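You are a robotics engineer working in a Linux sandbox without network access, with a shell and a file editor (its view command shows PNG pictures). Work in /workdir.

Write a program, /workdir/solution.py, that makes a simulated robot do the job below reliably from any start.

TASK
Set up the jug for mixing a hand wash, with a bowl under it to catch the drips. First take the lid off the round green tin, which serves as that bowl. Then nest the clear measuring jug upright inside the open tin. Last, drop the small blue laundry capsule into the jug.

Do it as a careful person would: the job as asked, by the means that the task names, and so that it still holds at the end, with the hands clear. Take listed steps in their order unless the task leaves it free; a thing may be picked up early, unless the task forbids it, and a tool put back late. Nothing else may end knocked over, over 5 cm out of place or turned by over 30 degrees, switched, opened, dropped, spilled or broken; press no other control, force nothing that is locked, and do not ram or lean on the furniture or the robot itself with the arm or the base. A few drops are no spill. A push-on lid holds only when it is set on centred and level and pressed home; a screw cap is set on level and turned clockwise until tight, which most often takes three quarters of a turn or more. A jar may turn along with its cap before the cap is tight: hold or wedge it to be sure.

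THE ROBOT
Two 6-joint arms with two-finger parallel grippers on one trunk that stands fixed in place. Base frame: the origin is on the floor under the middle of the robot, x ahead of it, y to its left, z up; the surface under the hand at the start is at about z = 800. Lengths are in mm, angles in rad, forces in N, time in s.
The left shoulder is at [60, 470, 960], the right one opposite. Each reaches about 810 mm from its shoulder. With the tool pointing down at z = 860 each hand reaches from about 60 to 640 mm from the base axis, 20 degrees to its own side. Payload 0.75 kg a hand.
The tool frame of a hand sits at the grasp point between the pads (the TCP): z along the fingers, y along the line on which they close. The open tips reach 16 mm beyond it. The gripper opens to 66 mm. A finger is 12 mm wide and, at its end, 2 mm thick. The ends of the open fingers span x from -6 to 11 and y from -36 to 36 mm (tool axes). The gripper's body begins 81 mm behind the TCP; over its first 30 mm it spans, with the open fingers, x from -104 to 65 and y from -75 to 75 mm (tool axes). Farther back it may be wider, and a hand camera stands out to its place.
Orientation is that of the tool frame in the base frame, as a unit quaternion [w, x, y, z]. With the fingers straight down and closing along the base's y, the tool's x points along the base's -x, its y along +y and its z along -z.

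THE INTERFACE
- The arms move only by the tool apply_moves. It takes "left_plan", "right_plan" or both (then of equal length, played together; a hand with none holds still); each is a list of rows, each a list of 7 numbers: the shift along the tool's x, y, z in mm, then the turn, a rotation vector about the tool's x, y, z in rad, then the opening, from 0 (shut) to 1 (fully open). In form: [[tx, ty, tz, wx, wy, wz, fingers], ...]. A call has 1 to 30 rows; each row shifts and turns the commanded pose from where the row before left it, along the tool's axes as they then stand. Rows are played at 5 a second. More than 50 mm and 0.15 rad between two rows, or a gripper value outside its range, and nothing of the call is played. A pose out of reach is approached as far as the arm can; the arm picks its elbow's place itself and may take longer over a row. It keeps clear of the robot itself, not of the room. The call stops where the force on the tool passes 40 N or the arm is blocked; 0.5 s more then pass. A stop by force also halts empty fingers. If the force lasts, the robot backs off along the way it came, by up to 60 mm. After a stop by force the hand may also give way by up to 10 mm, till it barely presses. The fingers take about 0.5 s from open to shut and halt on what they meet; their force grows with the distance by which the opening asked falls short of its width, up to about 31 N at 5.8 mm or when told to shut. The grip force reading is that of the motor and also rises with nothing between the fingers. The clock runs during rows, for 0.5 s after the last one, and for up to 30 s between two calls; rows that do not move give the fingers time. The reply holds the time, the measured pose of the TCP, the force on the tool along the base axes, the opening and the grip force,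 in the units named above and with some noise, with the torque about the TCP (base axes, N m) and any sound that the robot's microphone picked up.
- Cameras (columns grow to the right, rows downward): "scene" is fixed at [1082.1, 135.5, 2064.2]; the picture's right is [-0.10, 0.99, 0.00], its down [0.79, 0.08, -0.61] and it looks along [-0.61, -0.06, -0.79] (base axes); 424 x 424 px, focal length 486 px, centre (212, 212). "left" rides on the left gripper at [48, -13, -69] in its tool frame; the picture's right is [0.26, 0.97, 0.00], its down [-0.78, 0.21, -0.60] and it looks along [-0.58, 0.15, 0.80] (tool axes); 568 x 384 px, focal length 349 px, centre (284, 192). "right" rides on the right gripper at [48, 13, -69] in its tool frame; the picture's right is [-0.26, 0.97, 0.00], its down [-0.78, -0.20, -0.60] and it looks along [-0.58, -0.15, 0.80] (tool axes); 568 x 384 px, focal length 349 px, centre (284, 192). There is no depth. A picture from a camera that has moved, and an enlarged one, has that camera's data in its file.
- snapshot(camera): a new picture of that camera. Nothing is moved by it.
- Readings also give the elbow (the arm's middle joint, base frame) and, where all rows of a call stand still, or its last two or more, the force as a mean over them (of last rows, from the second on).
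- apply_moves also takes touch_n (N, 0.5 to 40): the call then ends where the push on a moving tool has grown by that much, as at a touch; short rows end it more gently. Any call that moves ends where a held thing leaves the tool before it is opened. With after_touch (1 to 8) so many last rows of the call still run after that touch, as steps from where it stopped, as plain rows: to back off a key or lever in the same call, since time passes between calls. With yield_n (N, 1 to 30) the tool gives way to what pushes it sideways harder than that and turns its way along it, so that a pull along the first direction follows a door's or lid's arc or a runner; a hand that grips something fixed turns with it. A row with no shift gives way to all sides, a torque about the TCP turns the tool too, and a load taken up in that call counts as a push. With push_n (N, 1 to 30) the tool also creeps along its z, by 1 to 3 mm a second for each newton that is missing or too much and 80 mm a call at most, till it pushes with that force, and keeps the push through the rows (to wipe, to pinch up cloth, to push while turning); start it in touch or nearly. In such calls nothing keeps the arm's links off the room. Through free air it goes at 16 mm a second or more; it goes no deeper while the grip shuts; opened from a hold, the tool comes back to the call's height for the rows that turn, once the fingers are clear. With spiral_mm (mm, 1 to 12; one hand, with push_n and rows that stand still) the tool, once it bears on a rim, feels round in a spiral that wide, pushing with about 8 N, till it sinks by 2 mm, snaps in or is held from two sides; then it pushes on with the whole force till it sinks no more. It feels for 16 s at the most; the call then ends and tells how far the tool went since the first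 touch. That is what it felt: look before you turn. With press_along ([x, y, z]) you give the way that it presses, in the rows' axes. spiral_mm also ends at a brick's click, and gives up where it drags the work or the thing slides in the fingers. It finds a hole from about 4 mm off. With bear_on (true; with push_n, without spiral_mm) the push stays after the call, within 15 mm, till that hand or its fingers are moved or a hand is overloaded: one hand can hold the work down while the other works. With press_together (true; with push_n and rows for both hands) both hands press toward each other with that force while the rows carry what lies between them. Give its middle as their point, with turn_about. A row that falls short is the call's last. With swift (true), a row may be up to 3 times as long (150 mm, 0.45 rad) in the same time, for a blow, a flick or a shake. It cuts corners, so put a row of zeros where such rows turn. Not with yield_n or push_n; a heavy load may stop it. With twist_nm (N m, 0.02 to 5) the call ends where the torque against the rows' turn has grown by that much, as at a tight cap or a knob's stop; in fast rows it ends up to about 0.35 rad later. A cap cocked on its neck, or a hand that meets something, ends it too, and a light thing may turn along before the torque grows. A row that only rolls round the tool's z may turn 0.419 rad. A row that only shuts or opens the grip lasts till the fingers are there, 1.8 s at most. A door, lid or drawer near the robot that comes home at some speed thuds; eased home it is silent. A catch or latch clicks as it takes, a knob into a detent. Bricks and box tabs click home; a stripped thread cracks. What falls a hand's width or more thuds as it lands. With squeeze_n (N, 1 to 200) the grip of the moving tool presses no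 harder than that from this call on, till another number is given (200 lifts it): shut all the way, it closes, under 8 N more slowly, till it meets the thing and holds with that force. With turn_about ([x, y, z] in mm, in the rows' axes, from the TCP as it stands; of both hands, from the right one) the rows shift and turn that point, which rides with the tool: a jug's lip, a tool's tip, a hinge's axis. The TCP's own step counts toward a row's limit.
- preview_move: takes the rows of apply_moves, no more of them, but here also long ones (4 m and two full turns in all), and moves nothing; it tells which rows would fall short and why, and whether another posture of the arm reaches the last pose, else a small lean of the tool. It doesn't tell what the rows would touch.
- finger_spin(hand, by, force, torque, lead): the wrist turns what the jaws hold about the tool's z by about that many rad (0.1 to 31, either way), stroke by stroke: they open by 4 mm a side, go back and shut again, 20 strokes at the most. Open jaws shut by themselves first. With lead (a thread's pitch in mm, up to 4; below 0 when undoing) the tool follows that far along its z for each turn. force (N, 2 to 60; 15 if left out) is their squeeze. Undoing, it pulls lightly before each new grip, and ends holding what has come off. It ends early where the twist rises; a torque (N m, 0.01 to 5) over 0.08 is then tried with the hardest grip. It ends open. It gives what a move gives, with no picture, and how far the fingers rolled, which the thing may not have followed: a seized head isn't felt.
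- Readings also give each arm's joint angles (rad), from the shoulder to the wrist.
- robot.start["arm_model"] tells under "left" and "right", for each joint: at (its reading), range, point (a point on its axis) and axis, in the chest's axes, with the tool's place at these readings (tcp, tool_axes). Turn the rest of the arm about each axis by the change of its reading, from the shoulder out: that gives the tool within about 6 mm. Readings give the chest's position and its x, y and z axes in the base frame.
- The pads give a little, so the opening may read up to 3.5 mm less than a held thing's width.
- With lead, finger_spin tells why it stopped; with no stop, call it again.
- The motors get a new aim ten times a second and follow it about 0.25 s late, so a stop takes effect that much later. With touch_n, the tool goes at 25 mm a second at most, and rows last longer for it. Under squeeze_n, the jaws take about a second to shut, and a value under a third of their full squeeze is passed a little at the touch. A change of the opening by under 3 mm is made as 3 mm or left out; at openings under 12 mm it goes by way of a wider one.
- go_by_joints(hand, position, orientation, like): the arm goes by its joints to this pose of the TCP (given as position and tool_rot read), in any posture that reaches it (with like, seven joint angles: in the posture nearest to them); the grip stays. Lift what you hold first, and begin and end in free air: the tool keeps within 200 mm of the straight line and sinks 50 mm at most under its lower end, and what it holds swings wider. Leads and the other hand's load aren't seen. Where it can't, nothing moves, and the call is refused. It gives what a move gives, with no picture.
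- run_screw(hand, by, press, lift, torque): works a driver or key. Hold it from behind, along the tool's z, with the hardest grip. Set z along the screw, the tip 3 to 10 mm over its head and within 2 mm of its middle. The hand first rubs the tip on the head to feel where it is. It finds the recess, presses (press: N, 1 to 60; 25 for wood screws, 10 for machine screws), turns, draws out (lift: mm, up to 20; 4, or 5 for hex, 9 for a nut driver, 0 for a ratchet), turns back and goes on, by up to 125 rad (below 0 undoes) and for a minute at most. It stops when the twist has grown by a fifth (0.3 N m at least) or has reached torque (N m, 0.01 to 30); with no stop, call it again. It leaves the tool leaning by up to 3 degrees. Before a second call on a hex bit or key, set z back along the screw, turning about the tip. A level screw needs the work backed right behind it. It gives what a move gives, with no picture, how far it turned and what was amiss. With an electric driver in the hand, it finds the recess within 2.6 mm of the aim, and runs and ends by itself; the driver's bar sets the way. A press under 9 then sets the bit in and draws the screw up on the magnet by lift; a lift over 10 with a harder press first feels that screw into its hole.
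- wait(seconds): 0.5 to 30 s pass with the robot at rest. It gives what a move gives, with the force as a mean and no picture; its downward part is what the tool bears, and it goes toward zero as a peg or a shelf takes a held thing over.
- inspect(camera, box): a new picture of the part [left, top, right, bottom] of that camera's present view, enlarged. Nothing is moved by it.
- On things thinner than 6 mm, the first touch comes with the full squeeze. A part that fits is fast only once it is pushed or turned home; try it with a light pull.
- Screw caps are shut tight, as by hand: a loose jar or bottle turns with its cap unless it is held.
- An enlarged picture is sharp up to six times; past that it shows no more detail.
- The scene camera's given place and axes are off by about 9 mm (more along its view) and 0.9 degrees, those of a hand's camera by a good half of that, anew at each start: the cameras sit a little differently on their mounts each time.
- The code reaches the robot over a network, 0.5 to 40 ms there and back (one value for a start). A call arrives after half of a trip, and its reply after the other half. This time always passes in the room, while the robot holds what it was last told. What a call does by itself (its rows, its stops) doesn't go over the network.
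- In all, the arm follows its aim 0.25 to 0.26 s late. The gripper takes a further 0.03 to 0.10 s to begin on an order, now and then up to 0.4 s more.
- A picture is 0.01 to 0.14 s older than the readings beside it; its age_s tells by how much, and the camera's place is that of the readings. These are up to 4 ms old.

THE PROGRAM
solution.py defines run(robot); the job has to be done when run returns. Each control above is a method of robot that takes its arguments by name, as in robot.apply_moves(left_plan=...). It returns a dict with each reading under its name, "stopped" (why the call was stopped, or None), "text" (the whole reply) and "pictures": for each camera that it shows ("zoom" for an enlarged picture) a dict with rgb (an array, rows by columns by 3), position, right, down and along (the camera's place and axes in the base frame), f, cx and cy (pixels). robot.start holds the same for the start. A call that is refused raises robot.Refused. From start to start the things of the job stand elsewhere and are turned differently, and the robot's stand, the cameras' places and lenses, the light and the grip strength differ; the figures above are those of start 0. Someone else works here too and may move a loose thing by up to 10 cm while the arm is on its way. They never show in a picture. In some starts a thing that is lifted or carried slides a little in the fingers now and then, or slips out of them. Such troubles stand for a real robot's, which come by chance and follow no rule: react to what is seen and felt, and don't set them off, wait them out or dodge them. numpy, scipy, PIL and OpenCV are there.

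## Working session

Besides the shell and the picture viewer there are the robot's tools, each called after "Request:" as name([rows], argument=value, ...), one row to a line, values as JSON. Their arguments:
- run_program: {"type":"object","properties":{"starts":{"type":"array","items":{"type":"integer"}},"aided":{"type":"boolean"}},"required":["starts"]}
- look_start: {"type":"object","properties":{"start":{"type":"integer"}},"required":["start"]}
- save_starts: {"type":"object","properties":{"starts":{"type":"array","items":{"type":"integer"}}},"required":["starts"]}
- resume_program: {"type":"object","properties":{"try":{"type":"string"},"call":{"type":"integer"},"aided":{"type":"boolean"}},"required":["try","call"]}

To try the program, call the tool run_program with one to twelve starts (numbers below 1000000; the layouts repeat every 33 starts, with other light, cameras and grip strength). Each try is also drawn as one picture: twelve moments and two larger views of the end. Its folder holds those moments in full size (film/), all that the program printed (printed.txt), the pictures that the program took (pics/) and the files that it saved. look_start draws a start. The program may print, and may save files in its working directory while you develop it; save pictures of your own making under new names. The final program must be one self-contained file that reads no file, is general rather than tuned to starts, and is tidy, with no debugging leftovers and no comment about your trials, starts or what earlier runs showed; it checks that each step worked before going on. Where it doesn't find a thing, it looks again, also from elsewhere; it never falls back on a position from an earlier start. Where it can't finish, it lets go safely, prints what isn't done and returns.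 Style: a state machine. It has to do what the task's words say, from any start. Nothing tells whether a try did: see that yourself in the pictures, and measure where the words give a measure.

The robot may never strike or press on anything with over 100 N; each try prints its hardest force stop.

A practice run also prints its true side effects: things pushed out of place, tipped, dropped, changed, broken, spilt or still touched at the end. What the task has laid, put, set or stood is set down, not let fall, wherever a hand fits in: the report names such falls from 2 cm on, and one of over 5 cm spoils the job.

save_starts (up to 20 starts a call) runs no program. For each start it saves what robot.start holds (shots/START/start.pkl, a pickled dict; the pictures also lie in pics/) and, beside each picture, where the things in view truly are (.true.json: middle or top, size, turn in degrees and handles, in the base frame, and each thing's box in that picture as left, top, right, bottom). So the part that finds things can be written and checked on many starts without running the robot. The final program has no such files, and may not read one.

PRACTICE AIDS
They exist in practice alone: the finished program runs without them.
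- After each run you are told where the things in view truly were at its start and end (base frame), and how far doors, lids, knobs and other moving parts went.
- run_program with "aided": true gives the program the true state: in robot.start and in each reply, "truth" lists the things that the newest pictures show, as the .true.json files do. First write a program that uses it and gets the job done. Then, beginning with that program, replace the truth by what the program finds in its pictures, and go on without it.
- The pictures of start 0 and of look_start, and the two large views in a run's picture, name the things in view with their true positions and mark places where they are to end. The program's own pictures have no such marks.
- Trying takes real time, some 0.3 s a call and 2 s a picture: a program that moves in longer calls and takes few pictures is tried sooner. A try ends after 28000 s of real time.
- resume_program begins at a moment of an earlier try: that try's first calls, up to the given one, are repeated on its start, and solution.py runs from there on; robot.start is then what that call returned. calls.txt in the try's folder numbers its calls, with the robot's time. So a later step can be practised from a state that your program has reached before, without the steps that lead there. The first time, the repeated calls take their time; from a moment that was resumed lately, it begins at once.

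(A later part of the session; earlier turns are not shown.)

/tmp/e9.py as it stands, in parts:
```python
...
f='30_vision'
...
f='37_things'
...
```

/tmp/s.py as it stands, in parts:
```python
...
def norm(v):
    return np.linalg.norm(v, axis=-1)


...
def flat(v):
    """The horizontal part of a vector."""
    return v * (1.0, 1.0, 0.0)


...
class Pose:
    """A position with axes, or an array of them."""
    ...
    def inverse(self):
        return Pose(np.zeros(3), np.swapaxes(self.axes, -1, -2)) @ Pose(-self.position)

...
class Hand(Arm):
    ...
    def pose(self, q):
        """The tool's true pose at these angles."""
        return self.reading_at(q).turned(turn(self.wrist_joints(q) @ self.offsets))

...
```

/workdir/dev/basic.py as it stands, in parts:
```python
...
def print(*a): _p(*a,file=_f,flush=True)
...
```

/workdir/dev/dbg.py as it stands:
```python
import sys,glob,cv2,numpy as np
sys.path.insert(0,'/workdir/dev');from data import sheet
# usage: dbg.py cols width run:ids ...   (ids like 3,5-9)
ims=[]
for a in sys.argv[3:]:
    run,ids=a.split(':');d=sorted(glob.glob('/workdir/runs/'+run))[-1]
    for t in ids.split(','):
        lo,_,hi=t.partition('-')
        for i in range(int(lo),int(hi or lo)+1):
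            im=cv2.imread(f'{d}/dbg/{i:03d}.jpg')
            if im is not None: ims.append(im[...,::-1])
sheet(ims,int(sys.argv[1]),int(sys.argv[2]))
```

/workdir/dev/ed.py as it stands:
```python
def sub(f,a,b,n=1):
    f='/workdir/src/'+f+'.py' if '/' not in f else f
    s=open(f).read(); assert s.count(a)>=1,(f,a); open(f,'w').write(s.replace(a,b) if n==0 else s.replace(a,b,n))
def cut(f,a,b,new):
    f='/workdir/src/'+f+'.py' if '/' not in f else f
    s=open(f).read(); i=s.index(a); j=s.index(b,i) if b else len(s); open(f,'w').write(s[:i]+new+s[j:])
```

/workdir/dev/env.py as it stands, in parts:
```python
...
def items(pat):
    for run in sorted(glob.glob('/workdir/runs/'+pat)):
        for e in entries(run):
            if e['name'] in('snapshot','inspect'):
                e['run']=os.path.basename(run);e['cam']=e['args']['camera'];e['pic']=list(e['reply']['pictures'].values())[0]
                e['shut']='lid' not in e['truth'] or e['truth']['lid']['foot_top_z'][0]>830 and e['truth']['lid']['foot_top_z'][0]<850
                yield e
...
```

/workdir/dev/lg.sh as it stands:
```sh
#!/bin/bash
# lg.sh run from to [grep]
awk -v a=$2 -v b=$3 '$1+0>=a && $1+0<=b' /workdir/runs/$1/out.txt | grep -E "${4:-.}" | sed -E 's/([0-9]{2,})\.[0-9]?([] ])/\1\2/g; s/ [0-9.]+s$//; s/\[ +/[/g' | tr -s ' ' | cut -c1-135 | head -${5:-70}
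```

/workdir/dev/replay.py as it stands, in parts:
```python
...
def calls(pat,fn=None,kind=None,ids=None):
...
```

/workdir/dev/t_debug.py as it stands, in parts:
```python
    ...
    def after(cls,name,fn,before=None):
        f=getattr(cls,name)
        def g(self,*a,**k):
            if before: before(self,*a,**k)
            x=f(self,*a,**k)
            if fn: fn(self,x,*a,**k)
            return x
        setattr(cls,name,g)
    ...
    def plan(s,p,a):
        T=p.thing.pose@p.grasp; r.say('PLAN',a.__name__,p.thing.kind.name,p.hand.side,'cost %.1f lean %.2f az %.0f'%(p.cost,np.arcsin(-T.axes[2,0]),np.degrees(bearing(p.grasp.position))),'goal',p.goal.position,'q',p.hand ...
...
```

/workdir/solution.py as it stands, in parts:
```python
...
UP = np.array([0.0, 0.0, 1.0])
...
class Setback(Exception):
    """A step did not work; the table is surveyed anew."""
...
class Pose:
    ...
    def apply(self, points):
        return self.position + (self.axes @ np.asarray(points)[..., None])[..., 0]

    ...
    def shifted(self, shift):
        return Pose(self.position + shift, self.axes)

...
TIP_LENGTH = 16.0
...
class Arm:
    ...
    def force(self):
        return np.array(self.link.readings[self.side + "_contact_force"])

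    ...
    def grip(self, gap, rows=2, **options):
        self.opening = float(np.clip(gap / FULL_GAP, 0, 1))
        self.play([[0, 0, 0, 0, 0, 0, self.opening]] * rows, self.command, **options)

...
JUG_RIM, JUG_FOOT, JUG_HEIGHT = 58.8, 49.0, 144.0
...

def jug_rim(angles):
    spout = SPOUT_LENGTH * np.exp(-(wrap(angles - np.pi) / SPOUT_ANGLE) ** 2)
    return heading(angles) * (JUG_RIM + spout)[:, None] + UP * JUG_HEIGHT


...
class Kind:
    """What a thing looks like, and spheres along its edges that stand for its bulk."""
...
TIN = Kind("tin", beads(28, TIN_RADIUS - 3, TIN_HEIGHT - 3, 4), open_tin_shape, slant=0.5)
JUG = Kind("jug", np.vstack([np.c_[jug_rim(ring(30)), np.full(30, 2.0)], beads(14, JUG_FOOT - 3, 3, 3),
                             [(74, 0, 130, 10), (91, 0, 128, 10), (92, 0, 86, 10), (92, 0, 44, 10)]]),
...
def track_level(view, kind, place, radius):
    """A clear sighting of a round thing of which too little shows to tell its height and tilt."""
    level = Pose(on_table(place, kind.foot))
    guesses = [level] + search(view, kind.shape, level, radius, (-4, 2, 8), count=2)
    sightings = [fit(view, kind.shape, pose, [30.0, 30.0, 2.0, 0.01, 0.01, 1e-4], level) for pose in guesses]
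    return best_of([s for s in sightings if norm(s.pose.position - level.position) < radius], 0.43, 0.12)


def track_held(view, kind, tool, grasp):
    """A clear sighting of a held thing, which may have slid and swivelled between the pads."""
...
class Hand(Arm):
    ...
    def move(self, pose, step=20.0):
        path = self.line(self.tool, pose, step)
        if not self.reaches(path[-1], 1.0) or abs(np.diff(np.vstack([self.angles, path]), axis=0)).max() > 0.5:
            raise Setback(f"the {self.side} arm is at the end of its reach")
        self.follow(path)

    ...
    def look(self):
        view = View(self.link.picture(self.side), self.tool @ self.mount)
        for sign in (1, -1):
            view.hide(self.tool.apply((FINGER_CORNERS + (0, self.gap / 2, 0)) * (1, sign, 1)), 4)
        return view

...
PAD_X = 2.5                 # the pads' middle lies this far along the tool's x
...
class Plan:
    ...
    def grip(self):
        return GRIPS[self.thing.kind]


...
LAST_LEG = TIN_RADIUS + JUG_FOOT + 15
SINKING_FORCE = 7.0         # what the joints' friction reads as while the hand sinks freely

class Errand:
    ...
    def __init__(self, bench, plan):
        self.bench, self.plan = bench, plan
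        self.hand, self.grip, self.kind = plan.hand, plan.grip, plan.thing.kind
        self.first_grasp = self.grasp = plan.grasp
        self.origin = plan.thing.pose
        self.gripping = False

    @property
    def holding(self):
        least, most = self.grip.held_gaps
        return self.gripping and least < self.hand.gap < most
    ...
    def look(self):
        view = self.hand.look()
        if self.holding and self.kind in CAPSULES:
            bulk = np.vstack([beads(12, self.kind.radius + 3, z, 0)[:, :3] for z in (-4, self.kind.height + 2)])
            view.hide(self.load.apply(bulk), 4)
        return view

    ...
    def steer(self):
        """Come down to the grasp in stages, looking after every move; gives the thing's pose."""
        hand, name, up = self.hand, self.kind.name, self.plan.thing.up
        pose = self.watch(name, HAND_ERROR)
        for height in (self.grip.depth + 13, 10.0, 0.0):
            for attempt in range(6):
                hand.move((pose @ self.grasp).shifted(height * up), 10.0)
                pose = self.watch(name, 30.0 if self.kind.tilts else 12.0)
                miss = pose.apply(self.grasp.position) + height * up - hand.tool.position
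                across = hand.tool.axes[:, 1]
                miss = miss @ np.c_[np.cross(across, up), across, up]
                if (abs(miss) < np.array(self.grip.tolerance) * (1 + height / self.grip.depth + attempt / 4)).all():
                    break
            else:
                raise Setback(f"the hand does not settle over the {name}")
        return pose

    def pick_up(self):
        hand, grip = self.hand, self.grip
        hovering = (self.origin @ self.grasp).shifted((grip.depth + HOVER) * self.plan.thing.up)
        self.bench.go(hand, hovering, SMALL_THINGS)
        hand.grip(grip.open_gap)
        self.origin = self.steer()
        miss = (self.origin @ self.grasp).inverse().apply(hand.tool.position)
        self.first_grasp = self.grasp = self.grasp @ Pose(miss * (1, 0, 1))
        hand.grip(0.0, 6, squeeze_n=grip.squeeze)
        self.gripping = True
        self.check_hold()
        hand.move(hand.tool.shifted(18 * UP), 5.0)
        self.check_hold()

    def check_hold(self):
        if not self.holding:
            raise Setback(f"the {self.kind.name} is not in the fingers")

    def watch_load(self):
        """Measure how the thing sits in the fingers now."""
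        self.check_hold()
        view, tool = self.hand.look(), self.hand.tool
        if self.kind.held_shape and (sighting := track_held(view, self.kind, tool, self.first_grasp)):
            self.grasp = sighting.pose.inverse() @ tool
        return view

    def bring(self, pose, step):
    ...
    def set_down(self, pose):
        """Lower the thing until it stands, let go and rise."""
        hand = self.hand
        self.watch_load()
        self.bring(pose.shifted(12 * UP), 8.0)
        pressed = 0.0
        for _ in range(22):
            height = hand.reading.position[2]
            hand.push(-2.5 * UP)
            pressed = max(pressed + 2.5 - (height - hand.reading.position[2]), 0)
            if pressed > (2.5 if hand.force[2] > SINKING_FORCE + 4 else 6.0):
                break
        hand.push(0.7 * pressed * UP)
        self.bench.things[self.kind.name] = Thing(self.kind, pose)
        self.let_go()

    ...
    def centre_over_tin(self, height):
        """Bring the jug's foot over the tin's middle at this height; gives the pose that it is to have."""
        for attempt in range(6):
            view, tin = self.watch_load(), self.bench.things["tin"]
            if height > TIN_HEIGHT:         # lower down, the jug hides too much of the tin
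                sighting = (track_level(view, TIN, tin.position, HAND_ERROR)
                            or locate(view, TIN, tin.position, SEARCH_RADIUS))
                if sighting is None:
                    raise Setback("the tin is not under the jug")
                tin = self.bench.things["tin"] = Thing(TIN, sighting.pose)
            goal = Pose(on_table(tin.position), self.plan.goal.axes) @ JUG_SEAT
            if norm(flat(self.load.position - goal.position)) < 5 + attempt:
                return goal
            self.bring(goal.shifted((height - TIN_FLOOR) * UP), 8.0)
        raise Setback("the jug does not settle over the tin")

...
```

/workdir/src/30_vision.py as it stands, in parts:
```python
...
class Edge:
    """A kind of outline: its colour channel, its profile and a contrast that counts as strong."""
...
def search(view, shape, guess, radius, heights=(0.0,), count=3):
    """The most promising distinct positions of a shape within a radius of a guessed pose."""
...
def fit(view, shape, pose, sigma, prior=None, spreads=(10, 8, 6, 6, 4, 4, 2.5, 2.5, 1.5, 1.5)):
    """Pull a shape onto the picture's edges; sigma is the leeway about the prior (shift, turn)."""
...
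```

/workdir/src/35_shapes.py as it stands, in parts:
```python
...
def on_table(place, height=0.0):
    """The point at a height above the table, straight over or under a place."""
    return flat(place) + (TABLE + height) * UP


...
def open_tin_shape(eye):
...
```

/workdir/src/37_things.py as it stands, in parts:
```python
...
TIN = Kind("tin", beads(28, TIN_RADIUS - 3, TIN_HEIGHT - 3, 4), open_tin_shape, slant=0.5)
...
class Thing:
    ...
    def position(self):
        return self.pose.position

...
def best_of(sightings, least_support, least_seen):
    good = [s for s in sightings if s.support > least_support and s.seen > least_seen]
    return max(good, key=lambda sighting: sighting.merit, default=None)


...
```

```bash
cd /workdir/dev && python3 - <<'E'
import pickle,numpy as np
np.set_printoptions(precision=2,suppress=True)
R=pickle.load(open('/tmp/t1.pk','rb'))+pickle.load(open('/tmp/t2.pk','rb'))
for i,x in sorted(R,key=lambda r:r[1]['stiff'][0])[:14]: print(i,x['stiff'])
E
cat > t_tin2.py <<'E'
from replay import *
import re
def tl(view,place,radius=50):
    level = Pose(on_table(place))
    guesses = [level] + search(view, TIN.shape, level, radius, (-4, 2, 8), count=2)
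    ss = [fit(view, TIN.shape, pose, [30.0, 30.0, 2.0, 0.01, 0.01, 1e-4], level) for pose in guesses]
    return best_of([s for s in ss if norm(s.pose.position - level.position) < radius], 0, 0.12)
S=[]
for id,v,fn,a,e in calls(sys.argv[1],'track_held','jug'):
    load=a[1]@a[2].inverse(); T=np.array(e['truth']['mending tin']['centre'])
    if norm(flat(load.position-T))>80 and load.position[2]>870:
        s=tl(v,load.position); S.append(round(s.support,2) if s else 0)
print(sorted(S))
E
python3 t_tin2.py '028*' & python3 t_tin2.py '025*'; wait
```

```text
022_start173:225 [  0.19   0.36  30.73 114.42   1.16   0.07]
024_start222:38 [  0.21   0.49  -2.39 -26.93  -2.65   0.34]
027_start306:78 [  0.37   0.29 -30.04   4.46   0.76   0.15]
027_start306:46 [  0.39   0.27 -20.08  11.35   6.78   0.33]
025_start255:36 [ 0.47  0.43  0.57 -1.34 -0.21  0.06]
019_start149:34 [ 0.48  0.44 -0.54  3.45  2.17  0.15]
019_start149:30 [ 0.49  0.43 -0.74  4.07  3.4   0.35]
024_start222:32 [ 0.49  0.54  1.   -2.36 -0.53  0.15]
019_start149:36 [0.49 0.4  0.19 3.7  1.41 0.14]
024_start222:34 [ 0.49  0.51  0.69 -1.41 -0.27  0.13]
025_start255:32 [ 0.49  0.46  1.03 -1.21  0.21  0.04]
025_start255:38 [ 0.51  0.39  0.86 -0.85 -0.16  0.04]
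022_start178:94 [ 0.51  0.57  0.64 -2.64 -5.58  0.33]
024_start222:36 [ 0.53  0.44  1.18 -1.   -0.18  0.22]
[0.2, 0.21, 0.22, 0.22, 0.23, 0.24, 0.24, 0.24, 0.25, 0.25, 0.25, 0.26, 0.27, 0.28, 0.29, 0.31, 0.32, 0.32, 0.35, 0.37, 0.41, 0.42, 0.43, 0.68, 0.69]
[0, 0.21, 0.23, 0.23, 0.23, 0.23, 0.23, 0.26, 0.26, 0.26, 0.27, 0.27, 0.27, 0.27, 0.28, 0.28, 0.29, 0.29, 0.29, 0.3, 0.3, 0.32, 0.33, 0.33, 0.33, 0.34, 0.36, 0.73]
```

```bash
cd /workdir/dev && cat > t_tin2.py <<'E'
from replay import *
import re
def veiled(k,eye): return [replace(c,edge=replace(c.edge,contrast=k*c.edge.contrast)) for c in open_tin_shape(eye)]
def greeny(k,eye):
    c=veiled(k,eye); return c+[replace(c[0],edge=Edge('green','fall',0.04))]
SH={'1':open_tin_shape,'.55':partial(veiled,.55),'g1':partial(greeny,1),'g.55':partial(greeny,.55)}
def tl(view,shape,place,radius=50):
    level = Pose(on_table(place))
    guesses = [level] + search(view, shape, level, radius, (-4, 2, 8), count=2)
    ss = [fit(view, shape, pose, [30.0, 30.0, 2.0, 0.01, 0.01, 1e-4], level) for pose in guesses]
    return best_of([s for s in ss if norm(s.pose.position - level.position) < radius], 0, 0.12)
S=[];done=Counter()
for pat in sys.argv[2:]:
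  for id,v,fn,a,e in calls(pat,'track_held','jug'):
    load=a[1]@a[2].inverse(); T=np.array(e['truth']['mending tin']['centre']); d=norm(flat(load.position-T))
    key=(id.split(':')[0],d>80)
    if (d>80 or d<40) and load.position[2]>865 and done[key]<(1 if d>80 else 2):
        done[key]+=1
        S.append((id,d,{k:(lambda s:np.r_[s.support,s.seen,(s.pose.position-T)[:2]] if s else np.zeros(4))(tl(v,sh,load.position)) for k,sh in SH.items()}))
pickle.dump(S,open(sys.argv[1],'wb'))
E
timeout 560 python3 t_tin2.py /tmp/u1.pk '028*' '030*' '027*' '019_start149' & timeout 560 python3 t_tin2.py /tmp/u2.pk '025*' '024_start22*' '022_start178'; wait
python3 - <<'E'
import pickle,numpy as np
np.set_printoptions(precision=2,suppress=True,linewidth=200)
S=pickle.load(open('/tmp/u1.pk','rb'))+pickle.load(open('/tmp/u2.pk','rb'))
for k in S[0][2]:
    t=np.array([x[k] for i,d,x in S if d<40]);f=np.array([x[k] for i,d,x in S if d>40]);b=np.array([x['1'] for i,d,x in S if d<40])
    print(k,'true',np.sort(t[:,0])[:9],'false',np.sort(f[:,0])[-7:],'dev',np.sort(np.linalg.norm((t-b)[:,2:],axis=1))[-4:])
print([(i,int(d),x['1']) for i,d,x in S if d>40 and x['1'][0]>.42])
E
```

```text
1 true [0.36 0.49 0.49 0.49 0.49 0.5  0.51 0.53 0.54] false [0.34 0.35 0.35 0.35 0.41 0.46 0.68] dev [0. 0. 0. 0.]
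.55 true [0.55 0.58 0.59 0.59 0.59 0.59 0.6  0.62 0.63] false [0.44 0.45 0.45 0.48 0.49 0.52 0.72] dev [0.27 0.29 2.69 3.32]
g1 true [0.34 0.36 0.37 0.37 0.39 0.39 0.39 0.4  0.41] false [0.2  0.22 0.22 0.24 0.27 0.34 0.4 ] dev [3.58 3.74 4.01 4.79]
g.55 true [0.43 0.43 0.43 0.44 0.45 0.45 0.45 0.46 0.46] false [0.26 0.26 0.27 0.29 0.34 0.37 0.45] dev [3.82 4.   4.82 6.09]
[('028_start232:29', 266, array([   0.68,    0.14, -136.4 ,  235.04])), ('024_start223:29', 225, array([  0.46,   0.43, -22.53, 228.78]))]
```

```bash
cat > /tmp/x.py <<'E'
from ed import *
sub('35_shapes','''def jug_rim(angles):''','''def veiled_tin_shape(eye):
    """The tin as it looks through the jug."""
    return [replace(c, edge=replace(c.edge, contrast=0.55 * c.edge.contrast)) for c in open_tin_shape(eye)]


def jug_rim(angles):''')
sub('37_things','''JUG = Kind("jug"''','''VEILED_TIN = replace(TIN, shape=veiled_tin_shape)
JUG = Kind("jug"''')
sub('37_things','''level.position) < radius], 0.43, 0.12)''','''level.position) < radius], 0.5, 0.15)''')
sub('70_errand','track_level(view, TIN,','track_level(view, VEILED_TIN,')
sub('70_errand','''SINKING_FORCE = 7.0 ''','''SETTLING = 2.0              # the fingers close further than this on a load only if it slides out of them
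SINKING_FORCE = 7.0 ''')
sub('70_errand','''        self.gripping = False

    @property
    def holding''','''        self.gripping = False
        self.known_gap = None       # the opening when the grasp was last known well

    @property
    def holding''')
sub('70_errand','''        self.gripping = True
''','''        self.gripping, self.known_gap = True, hand.gap
''')
sub('70_errand','''        """Measure how the thing sits in the fingers now."""
        self.check_hold()
        view, tool = self.hand.look(), self.hand.tool
        if self.kind.held_shape and (sighting := track_held(view, self.kind, tool, self.first_grasp)):
            self.grasp = sighting.pose.inverse() @ tool
        return view
''','''        """Measure how the thing sits in the fingers; a slide that is felt but not seen counts as a long one."""
        self.check_hold()
        view, tool = self.hand.look(), self.hand.tool
        sighting = self.kind.held_shape and track_held(view, self.kind, tool, self.first_grasp)
        if sighting and sighting.seen > 0.35:
            self.known_gap = self.hand.gap
        if self.hand.gap < self.known_gap - SETTLING:
            self.grasp = self.first_grasp.shifted(0.7 * self.grip.depth * UP)
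        elif sighting:
            self.grasp = sighting.pose.inverse() @ tool
        return view
''')
E
cd /workdir/dev && python3 - < /tmp/x.py && cat > t_slide.py <<'E'


def dev_hook(r,after):
    def before(s,gap,*a,**k):
        if gap==0.0 and CUR[0].kind is JUG and CUR[0].plan.goal.position[2]>802:
            e=CUR[0]; tip=(e.grasp.apply((PAD_X,0,TIP_LENGTH)))[2]
            up=JUG_HEIGHT-tip-14; r.say('PRINT inject shallow grasp',round(up))
            s.move(s.tool.shifted(up*UP),5.0)
    CUR=[None]
    after(Hand,'grip',None,before)
    def post(s,x):
        if s.kind is JUG and s.plan.goal.position[2]>802: s.known_gap+=3
    after(Errand,'pick_up',post,lambda s:CUR.__setitem__(0,s))
E
cd .. && cat src/*.py dev/t_slide.py dev/t_debug.py > solution.py
```

```text
(no output)
```

Request:
run_program(starts=[360,232,306,156,355,354], aided=true)

```text
start 360: the program ran to its end; ended at 316 s after 180 calls; force stops 0; side effects: none; picture: runs/033_start360/film.png
truly, at the start (base frame, mm): mending tin middle [440.0, -80.0, 830.0], turned -90.0 degrees; measuring jug middle [461.0, 163.0, 872.0], turned 175.0 degrees; laundry capsule middle [508.0, 52.0, 809.0], turned 175.0 degrees; lid middle [440.0, -80.0, 863.0], turned -90.0 degrees; thread spool middle [540.0, 320.0, 821.0], turned -90.0 degrees
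truly, at the end (base frame, mm): mending tin middle [439.0, -81.0, 830.0], turned -90.0 degrees; measuring jug middle [429.0, -71.0, 876.0], turned 160.0 degrees; laundry capsule middle [434.0, -64.0, 817.0], turned -77.0 degrees; lid middle [448.0, -435.0, 817.0], turned -92.0 degrees; lint roller middle [310.0, -700.0, 826.0], turned -78.0 degrees; ruler middle [410.0, -700.0, 801.0], turned -94.0 degrees; pencil middle [470.0, -680.0, 804.0], turned -81.0 degrees; dial middle [570.0, -640.0, 848.0], turned to 0.0 degrees (shut 0.0, open 355.0)
truly, parts that move: dial turns from 0 (shut) to 355 (open) degrees: 0 at the start, 0 to 0 on the way, 0 at the end

start 232: the program ran to its end; ended at 641 s after 379 calls; force stops 0; side effects: none; picture: runs/033_start232/film.png
truly, at the start (base frame, mm): mending tin middle [448.0, -130.0, 830.0], turned -90.0 degrees; measuring jug middle [305.0, 120.0, 872.0], turned -154.0 degrees; laundry capsule middle [458.0, -9.0, 809.0], turned 27.0 degrees; lid middle [448.0, -130.0, 863.0], turned -90.0 degrees
truly, at the end (base frame, mm): mending tin middle [449.0, -129.0, 830.0], turned -90.0 degrees; measuring jug middle [430.0, -130.0, 876.0], turned -178.0 degrees; laundry capsule middle [447.0, -125.0, 817.0], turned 151.0 degrees; lid middle [365.0, -298.0, 817.0], turned -84.0 degrees; dial middle [520.0, -690.0, 848.0], turned to 0.0 degrees (shut 0.0, open 355.0); reflector strip middle [520.0, 510.0, 800.0], its own corners [[513.0, 581.0, 800.0], [503.0, 441.0, 800.0], [528.0, 439.0, 800.0], [538.0, 579.0, 800.0]], 100% lying open; lint roller middle [260.0, -750.0, 826.0], turned -78.0 degrees; ruler middle [360.0, -750.0, 801.0], turned -94.0 degrees; pencil middle [420.0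, -730.0, 804.0], turned -81.0 degrees; chevron reflector middle [504.0, -380.0, 800.0], its own corners [[477.0, -342.0, 800.0], [477.0, -418.0, 800.0], [540.0, -380.0, 800.0], [540.0, -380.0, 800.0]], 100% lying open
truly, parts that move: dial turns from 0 (shut) to 355 (open) degrees: 0 at the start, 0 to 0 on the way, 0 at the end
NEST_JUG: the tin is not under the jug
NEST_JUG: the tin is not under the jug
NEST_JUG: the tin is not under the jug

start 306: the program ran to its end; ended at 300 s after 177 calls; force stops 0; side effects: none; picture: runs/033_start306/film.png
truly, at the start (base frame, mm): mending tin middle [370.0, 13.0, 830.0], turned -90.0 degrees; measuring jug middle [441.0, 264.0, 872.0], turned 120.0 degrees; laundry capsule middle [492.0, -10.0, 809.0], turned 72.0 degrees; lid middle [370.0, 13.0, 863.0], turned -90.0 degrees; thread spool middle [470.0, 413.0, 821.0], turned -90.0 degrees; chevron reflector middle [554.0, -380.0, 800.0], its own corners [[527.0, -342.0, 800.0], [527.0, -418.0, 800.0], [590.0, -380.0, 800.0], [590.0, -380.0, 800.0]], 100% lying open
truly, at the end (base frame, mm): mending tin middle [371.0, 11.0, 830.0], turned -91.0 degrees; measuring jug middle [381.0, 24.0, 876.0], turned 89.0 degrees; laundry capsule middle [374.0, 20.0, 817.0], turned 162.0 degrees; lint roller middle [310.0, -750.0, 826.0], turned -78.0 degrees; ruler middle [410.0, -750.0, 801.0], turned -94.0 degrees
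truly, parts that move: dial turns from 0 (shut) to 355 (open) degrees: 0 at the start, 0 to 0 on the way, 0 at the end

start 156: the program ran to its end; ended at 275 s after 172 calls; force stops 1, the hardest at 40 N; side effects: none; picture: runs/033_start156/film.png
truly, at the start (base frame, mm): mending tin middle [420.0, -248.0, 830.0], turned -90.0 degrees; measuring jug middle [376.0, 47.0, 872.0], turned 128.0 degrees; laundry capsule middle [569.0, -213.0, 809.0], turned -73.0 degrees; lid middle [420.0, -248.0, 863.0], turned -90.0 degrees
truly, at the end (base frame, mm): mending tin middle [420.0, -248.0, 830.0], turned -90.0 degrees; measuring jug middle [408.0, -236.0, 876.0], turned 155.0 degrees; laundry capsule middle [414.0, -230.0, 829.0], turned -34.0 degrees; lid middle [460.0, -441.0, 817.0], turned -83.0 degrees
NEST_JUG: the right arm stopped: stopped in row 4 (right hand): the force on the tool passed its limit at 40 N (the readings are from after the stop); the commanded pose is now the measured one

start 355: the program ran to its end; ended at 308 s after 165 calls; force stops 0; side effects: none; picture: runs/033_start355/film.png
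truly, at the start (base frame, mm): mending tin middle [470.0, -97.0, 830.0], turned -90.0 degrees; measuring jug middle [442.0, 139.0, 872.0], turned 100.0 degrees; laundry capsule middle [571.0, 135.0, 809.0], turned 178.0 degrees; lid middle [470.0, -97.0, 863.0], turned -90.0 degrees
truly, at the end (base frame, mm): mending tin middle [471.0, -95.0, 830.0], turned -90.0 degrees; measuring jug middle [469.0, -78.0, 876.0], turned 102.0 degrees; laundry capsule middle [495.0, -88.0, 817.0], turned 92.0 degrees

start 354: the program ran to its end; ended at 198 s after 125 calls; force stops 0; side effects: none; picture: runs/033_start354/film.png
truly, at the start (base frame, mm): mending tin middle [420.0, -248.0, 830.0], turned -90.0 degrees; measuring jug middle [376.0, 47.0, 872.0], turned 128.0 degrees; laundry capsule middle [569.0, -213.0, 809.0], turned -73.0 degrees; lid middle [420.0, -248.0, 863.0], turned -90.0 degrees
truly, at the end (base frame, mm): mending tin middle [421.0, -247.0, 830.0], turned -90.0 degrees; measuring jug middle [412.0, -234.0, 876.0], turned 124.0 degrees; laundry capsule middle [407.0, -226.0, 826.0], turned 130.0 degrees; lid middle [453.0, -434.0, 817.0], turned -82.0 degrees
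```

```bash
cd /workdir && dev/lg.sh 033_start232 0 999 'PRINT|PLAN nest|track_level' 24; n=$(grep -m1 '!!' runs/033_start156/out.txt | cut -d' ' -f1); dev/lg.sh 033_start156 $((n-16)) $((n+14)) '' 45; for s in 360 306 355 354; do dev/lg.sh 033_start$s 0 999 'track_level' | awk '{printf "%s ",$6}'; echo; done
```

```text
63 PLAN nest jug right cost 2.3 lean -0.62 az 96 goal [461 -149 804 ] q [1.2 0.9 0.9 -0.3 0.9 -2.3] offs [-6.4 -1. 0.8]
74 PRINT inject shallow grasp 19
84 #32 track_level tin0 NO 0.96/0.12 [451 -139 800 ] tilt 0.0 yaw 0 err [2.3 -10 0. ]
84 PRINT NEST_JUG: the tin is not under the jug
116 PLAN nest jug right cost 4.2 lean -0.68 az 97 goal [460 -148 804 ] q [1.2 0.9 0.9 -0.4 0.9 -2.1] offs [-6.3 -1. 0.9]
129 PRINT inject shallow grasp 13
139 #53 track_level tin0 NO 0.23/0.21 [495 -126 800 ] tilt 0.0 yaw -0 err [46 2.6 -0. ]
139 PRINT NEST_JUG: the tin is not under the jug
170 PLAN nest jug right cost 6.1 lean -0.68 az 127 goal [448 -144 804 ] q [1.1 0.9 0.9 -0.1 0.7 -2.7] offs [-6.3 -1.1 0.8]
183 PRINT inject shallow grasp 13
193 #74 track_level tin0 NO 0.47/0.24 [457 -104 800 ] tilt 0.0 yaw -0 err [8.6 25 0. ]
193 PRINT NEST_JUG: the tin is not under the jug
307 PLAN nest jug right cost 0.4 lean -0.08 az 72 goal [449 -133 804 ] q [1. 0.7 1.1 0.1 1.2 -2. ] offs [-6.7 -0.9 1.4]
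319 PRINT inject shallow grasp 26
329 #125 track_level tin0 ok 0.80/0.44 [449 -134 800] tilt 0.1 yaw 0 err [0.4 -5. 0.9]
331 #127 track_level tin0 ok 0.82/0.48 [449 -133 801] tilt 0.2 yaw 0 err [0.2 -4.8 1.9]
333 #129 track_level tin0 ok 0.77/0.44 [449 -134 800] tilt 0.1 yaw 0 err [0.4 -5.1 0.7]
335 #131 track_level tin0 ok 0.85/0.42 [449 -133 801] tilt 0.1 yaw -0 err [0.2 -4.5 1.1]
18 fly r [545 -213 1047] miss [0.5 -0.4 -7.6] q [0.3 0.7 0.7 0.5 1.5 1.7]
19 #4 locate capsule0 ok 0.94/1.00 [569 -216 798] tilt 0.0 yaw 108 err [0.1 -3.7 -1.2]
19 #5 locate capsule0 ok 0.67/1.00 [560 -219 785] tilt 0.2 yaw 107 err [-8.3 -6. -14]
19 #6 locate capsule0 ok 0.67/1.00 [570 -225 788] tilt 1.2 yaw 17 err [1.8 -12 -11]
19 STATE OPEN_TIN t=29
20 fly r [405 -455 1047] miss [1.7 -0.1 -1.2] q [-0.3 0.2 1.6 0.6 1.5 1.1]
22 fly r [455 -445 1047] miss [-2. 0.8 2.3] q [-0.2 0.3 1.4 0.6 1.5 1.1]
23 PLAN put_aside lid right cost 0.0 lean -0.15 az 37 goal [460 -440 800] q [0.5 0.7 1.3 0. 1.3 -0.1] offs [-1.4 -1. 2.4]
24 fly r [423 -247 937] miss [2.2 -0.1 2. ] q [0.5 0.6 1.2 0. 1.5 -0.1]
25 grip 56 56 [426 -247 939]
26 #7 track lid46 ok 0.89/0.54 [420 -249 848 ] tilt 0.1 yaw -1 err [0.5 -1.8 2. ]
27 move r [423 -247 918] miss [-0. 0.5 1.7] F [2.6 0.8 5.8] gap 56 str 484
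28 #8 track lid46 ok 0.87/0.55 [420 -249 848] tilt 0.1 yaw -1 err [0.6 -1.3 2.3]
29 move r [423 -247 893] miss [0.5 -0.3 -0. ] F [1.4 0.1 5. ] gap 56 str 478
30 #9 track lid46 ok 0.86/0.51 [420 -249 848] tilt 0.1 yaw -1 err [0.7 -1.2 2.7]
31 move r [423 -247 883] miss [-0.3 -0.4 0.4] F [2.4 1.2 5.6] gap 56 str 473
32 #10 track lid46 ok 0.86/0.51 [420 -249 848] tilt 0.1 yaw -1 err [0.5 -1.3 2.7]
33 grip 0.0 19 [423 -247 883]
34 !! ['heard: pop']
34 move r [423 -247 901] miss [0.4 0.3 -3.6] F [-0.4 0.6 -9.6] gap 19 str 479
35 #11 track_held lid46 ok 0.94/0.39 [420 -249 863] tilt 0.7 yaw -1 err [0.9 -1.3 3.2]
36 move r [422 -247 932] miss [0.7 0.2 1. ] F [0.8 -0.5 -10] gap 19 str 488
37 #12 track_held lid46 ok 0.94/0.37 [421 -249 898] tilt 0.2 yaw -1 err [1.2 -1. 2.7]
38 move r [434 -303 932] miss [0.4 -0.1 -1.4] F [17 9.2 -2.1] gap 19 str 473
39 #13 track_held lid46 ok 0.92/0.37 [432 -305 896] tilt 0.7 yaw 1 err [0.3 -0.9 2.3]
40 move r [462 -437 932] miss [0.3 -0.5 0.1] F [-6.4 -0.1 -4.5] gap 19 str 461
41 #14 track_held lid46 ok 0.89/0.37 [460 -440 897] tilt 0.3 yaw 6 err [0.4 0.3 1.8]
42 move r [462 -437 849] miss [1.1 -1.1 0.7] F [2.6 0.4 5.5] gap 19 str 437
43 push -2.5 [463 -438 848] F [2.7 -0.7 5.5]
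44 push -2.5 [463 -438 846 ] F [2.9 0.5 5.1]
45 push -2.5 [463 -438 843] F [3. 0. 5.5]
46 push -2.5 [463 -438 841] F [2.4 0.8 6.1]
47 push -2.5 [463 -438 838] F [3.3 -1.2 5.1]
48 push -2.5 [462 -439 836] F [2.5 -0.1 5.4]
0.82/0.34 0.77/0.38 0.80/0.40 
0.81/0.30 0.85/0.27 0.89/0.25 0.91/0.23 
0.70/0.51 0.73/0.52 
0.63/0.68 0.55/0.60 
```

```bash
cd /workdir && n=$(grep -m1 'passed its' runs/033_start156/out.txt | cut -d' ' -f1); dev/lg.sh 033_start156 $((n-8)) $((n+2)) '' 24; dev/lg.sh 033_start232 76 85; dev/lg.sh 033_start232 130 140; dev/lg.sh 033_start232 194 307 'PLAN|!!|locate jug'; python3 dev/dbg.py 3 500 '033_start232:32,53,74'
```

```text
83 move r [363 -267 1036] miss [0. -1. 0.3] F [15 4.6 2.4] gap 2.3 str 421
84 #33 track_held jug0 NO 0.38/0.68 [406 -242 918] tilt 7.8 yaw 120 err [1.4 12 62]
84 #34 track_level tin0 ok 0.65/0.62 [420 -249 799 ] tilt 0.1 yaw -0 err [0.8 -1.3 -1. ]
85 move r [364 -267 1013] miss [0.1 3. 7.5] F [5.6 3.1 14] gap 2.3 str 410
86 #35 track_held jug0 NO 0.34/0.66 [418 -243 907] tilt 2.9 yaw 122 err [8.3 11 68]
86 #36 track_level tin0 ok 0.67/0.60 [420 -249 799] tilt 0.1 yaw -0 err [0.8 -1.5 -0.6]
87 move r [364 -267 1013] miss [1.1 3.3 7.5] F [8.7 6.6 22] gap 2.3 str 410
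88 #37 track_held jug0 NO 0.34/0.64 [418 -242 908 ] tilt 3.6 yaw 121 err [8.4 11 69 ]
88 #38 track_level tin0 ok 0.69/0.60 [421 -249 799] tilt 0.1 yaw -0 err [1.4 -1.6 -0.2]
89 move r [364 -268 1013] miss [0.5 3.2 7.5] F [6.6 5.2 28] gap 2.3 str 409
90 #39 track_held jug0 NO 0.33/0.66 [418 -242 907] tilt 3.9 yaw 121 err [8.1 11 68]
90 #40 track_level tin0 ok 0.68/0.60 [421 -249 799] tilt 0.1 yaw 0 err [1.4 -1.4 -0.3]
91 !! ['stopped in row 4 (right hand): the force on the tool passed its limit at 40 N (the readings are from after the stop); the comma
91 PRINT NEST_JUG: the right arm stopped: stopped in row 4 (right hand): the force on the tool passed its limit at 40 N (the readings a
91 STATE RECOVER t=134
93 #41 track_held jug0 NO 0.45/0.46 [380 2.1 851] tilt 9.0 yaw 121 err [-5.9 -19 56]
76 grip 0.0 3.0 [354 63 936]
77 move r [354 63 954] miss [0.4 0.5 -2.3] F [-2.3 -4.8 -9.3] gap 3.0 str 544
78 #28 track_held jug0 ok 0.97/0.20 [327 114 829 ] tilt 0.4 yaw -158 err [6.1 -14 13 ]
79 move r [357 61 1048] miss [1.4 0.9 -7.2] F [-2.5 -4.2 -9.1] gap 3.0 str 573
80 #29 track_held jug0 ok 0.97/0.20 [330 114 918] tilt 0.5 yaw -158 err [4.9 -12 12]
81 move r [423 -79 1048] miss [1.1 0.4 -7.1] F [13 16 2.9] gap 3.0 str 499
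82 #30 track_held jug0 ok 0.98/0.20 [401 -25 918] tilt 0.4 yaw -163 err [2.7 -13 11]
83 move r [481 -203 1048] miss [0.3 0.1 -5. ] F [15 10 2.8] gap 3.0 str 463
84 #31 track_held jug0 ok 0.74/0.20 [465 -153 917] tilt 2.2 yaw -166 err [3.2 -15 9.6]
84 #32 track_level tin0 NO 0.96/0.12 [451 -139 800 ] tilt 0.0 yaw 0 err [2.3 -10 0. ]
84 #33 locate tin0 NO 0.87/0.12 [450 -147 813] tilt 1.1 yaw 0 err [1.1 -18 13]
84 PRINT NEST_JUG: the tin is not under the jug
84 STATE RECOVER t=140
130 move r [358 65 939] miss [1.1 0.8 -2.5] F [-0.3 -2. -7.2] gap 44 str 541
131 grip 0.0 3.5 [358 66 938]
132 move r [358 66 956] miss [0.1 0.6 -1.8] F [1.4 7.3 -4.7] gap 3.5 str 548
133 #49 track_held jug0 NO 0.13/0.57 [394 128 825] tilt 21 yaw -171 err [62 -5.5 10]
134 move r [358 64 1053] miss [0.7 1.6 -10 ] F [-0.7 -2.1 -8.8] gap 3.5 str 576
135 #50 track_held jug0 NO 0.17/0.55 [384 144 923] tilt 19 yaw -173 err [51 13 18]
136 move r [403 -82 1053] miss [0.6 0.1 -5.3] F [11 19 0.9] gap 3.5 str 512
137 #51 track_held jug0 NO 0.35/0.38 [433 -21 922] tilt 10 yaw 168 err [28 -9.2 9.3]
138 move r [442 -203 1053] miss [-1.3 -1. -2.4] F [12 14 2.1] gap 3.5 str 481
139 #52 track_held jug0 NO 0.17/0.43 [511 -174 924 ] tilt 19 yaw 145 err [45 -33 7. ]
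139 #53 track_level tin0 NO 0.23/0.21 [495 -126 800 ] tilt 0.0 yaw -0 err [46 2.6 -0. ]
139 #54 locate tin0 NONE
139 PRINT NEST_JUG: the tin is not under the jug
139 STATE RECOVER t=229
214 #82 locate jug0 ok 0.97/0.91 [349 147 798] tilt 0.1 yaw -180 err [6.1 4.7 -1.3]
218 PLAN put_aside jug left cost 1.3 lean -0.20 az -94 goal [320 40 800] q [-0.8 0.3 1.7 0.1 0.9 2.3] offs [-1.6 -1.9 3.8]
253 #98 locate jug0 ok 0.96/0.91 [318 23 817] tilt 0.3 yaw -170 err [5.3 -9.2 17]
257 PLAN put_aside capsule left cost 14 lean -0.75 az 56 goal [450 40 800] q [-0.7 1.2 0.8 -0.8 1. -1.7] offs [-1.7 -2.4 3.1]
305 #112 locate jug0 ok 0.96/0.89 [317 23 815] tilt 0.2 yaw -170 err [4.8 -9. 15]
307 PLAN nest jug right cost 0.4 lean -0.08 az 72 goal [449 -133 804 ] q [1. 0.7 1.1 0.1 1.2 -2. ] offs [-6.7 -0.9 1.4]
```

View /workdir/v/a.png

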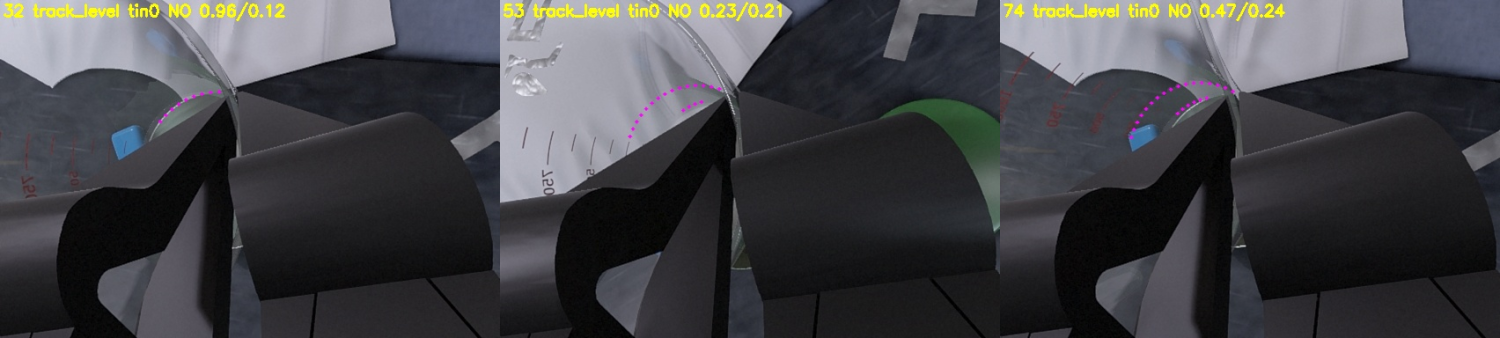

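```bash
cd /workdir && cat > /tmp/g.py <<'E'
import glob,re,numpy as np
A=[]
for f in sorted(glob.glob('/workdir/runs/0[123]*/out.txt')):
    if int(f.split('/')[3][:3])<18: continue
    for blk in open(f).read().split('PLAN nest')[1:]:
        blk=blk.split('STATE')[0]
        m=re.search(r'track\w* tin0',blk)
        if not m: continue
        mv=re.findall(r'move . \[(.*?)\] miss \[(.*?)\] F \[(.*?)\].*\n.*track_held',blk[m.end():])
        for p,mi,F in mv: A.append((float(F.split()[2]),float(mi.split()[2]),f.split('/')[3]))
A.sort();print(len(A),A[-14:])
E
python3 /tmp/g.py
```

```text
259 [(6.5, -1.8, '033_start360'), (6.5, -1.2, '019_start154'), (6.5, -0.6, '033_start360'), (6.5, -0.2, '030_start360'), (6.5, 0.3, '030_start359'), (6.5, 0.7, '018_start132'), (6.5, 2.0, '025_start228'), (6.7, -0.1, '030_start359'), (6.7, 0.5, '025_start231'), (6.9, 0.6, '022_start178'), (6.9, 1.9, '022_start165'), (14.9, 7.5, '033_start156'), (22.8, 7.5, '033_start156'), (28.7, 7.5, '033_start156')]
```

```bash
cat > /tmp/x.py <<'E'
from ed import *
sub('70_errand','''    @property
    def load(self):''','''    @property
    def resisted(self):
        """Whether something pushes up against the hand."""
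        return self.hand.force[2] > SINKING_FORCE + 4

    @property
    def load(self):''')
sub('70_errand','(2.5 if hand.force[2] > SINKING_FORCE + 4 else 6.0)','(2.5 if self.resisted else 6.0)')
sub('70_errand','''        for attempt in range(6):
            view, tin = self.watch_load()''','''        for attempt in range(6):
            if self.resisted:
                raise Setback("the jug has met something on its way into the tin")
            view, tin = self.watch_load()''')
E
cd /workdir/dev && python3 - < /tmp/x.py && cd .. && cat src/*.py > solution.py && cp solution.py bak/v6.py && python3 -c "import solution" && awk 'length>116' solution.py; cat > /tmp/g.py <<'E'
import glob,re,numpy as np
A=[]
for f in sorted(glob.glob('/workdir/runs/0[123]*/out.txt')):
    if int(f.split('/')[3][:3])<18: continue
    for blk in open(f).read().split('PLAN nest')[1:]:
        m=re.search(r'F \[(.*?)\].*\n.*track_held.*\n.*track\w* tin0',blk.split('STATE')[0])
        if m: A.append((float(m[1].split()[2]),f.split('/')[3]))
A.sort();print(len(A),A[-5:])
E
python3 /tmp/g.py
```

```text
96 [(2.9, '022_start184'), (2.9, '022_start194'), (3.0, '033_start360'), (3.3, '019_start129'), (3.6, '025_start228')]
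```

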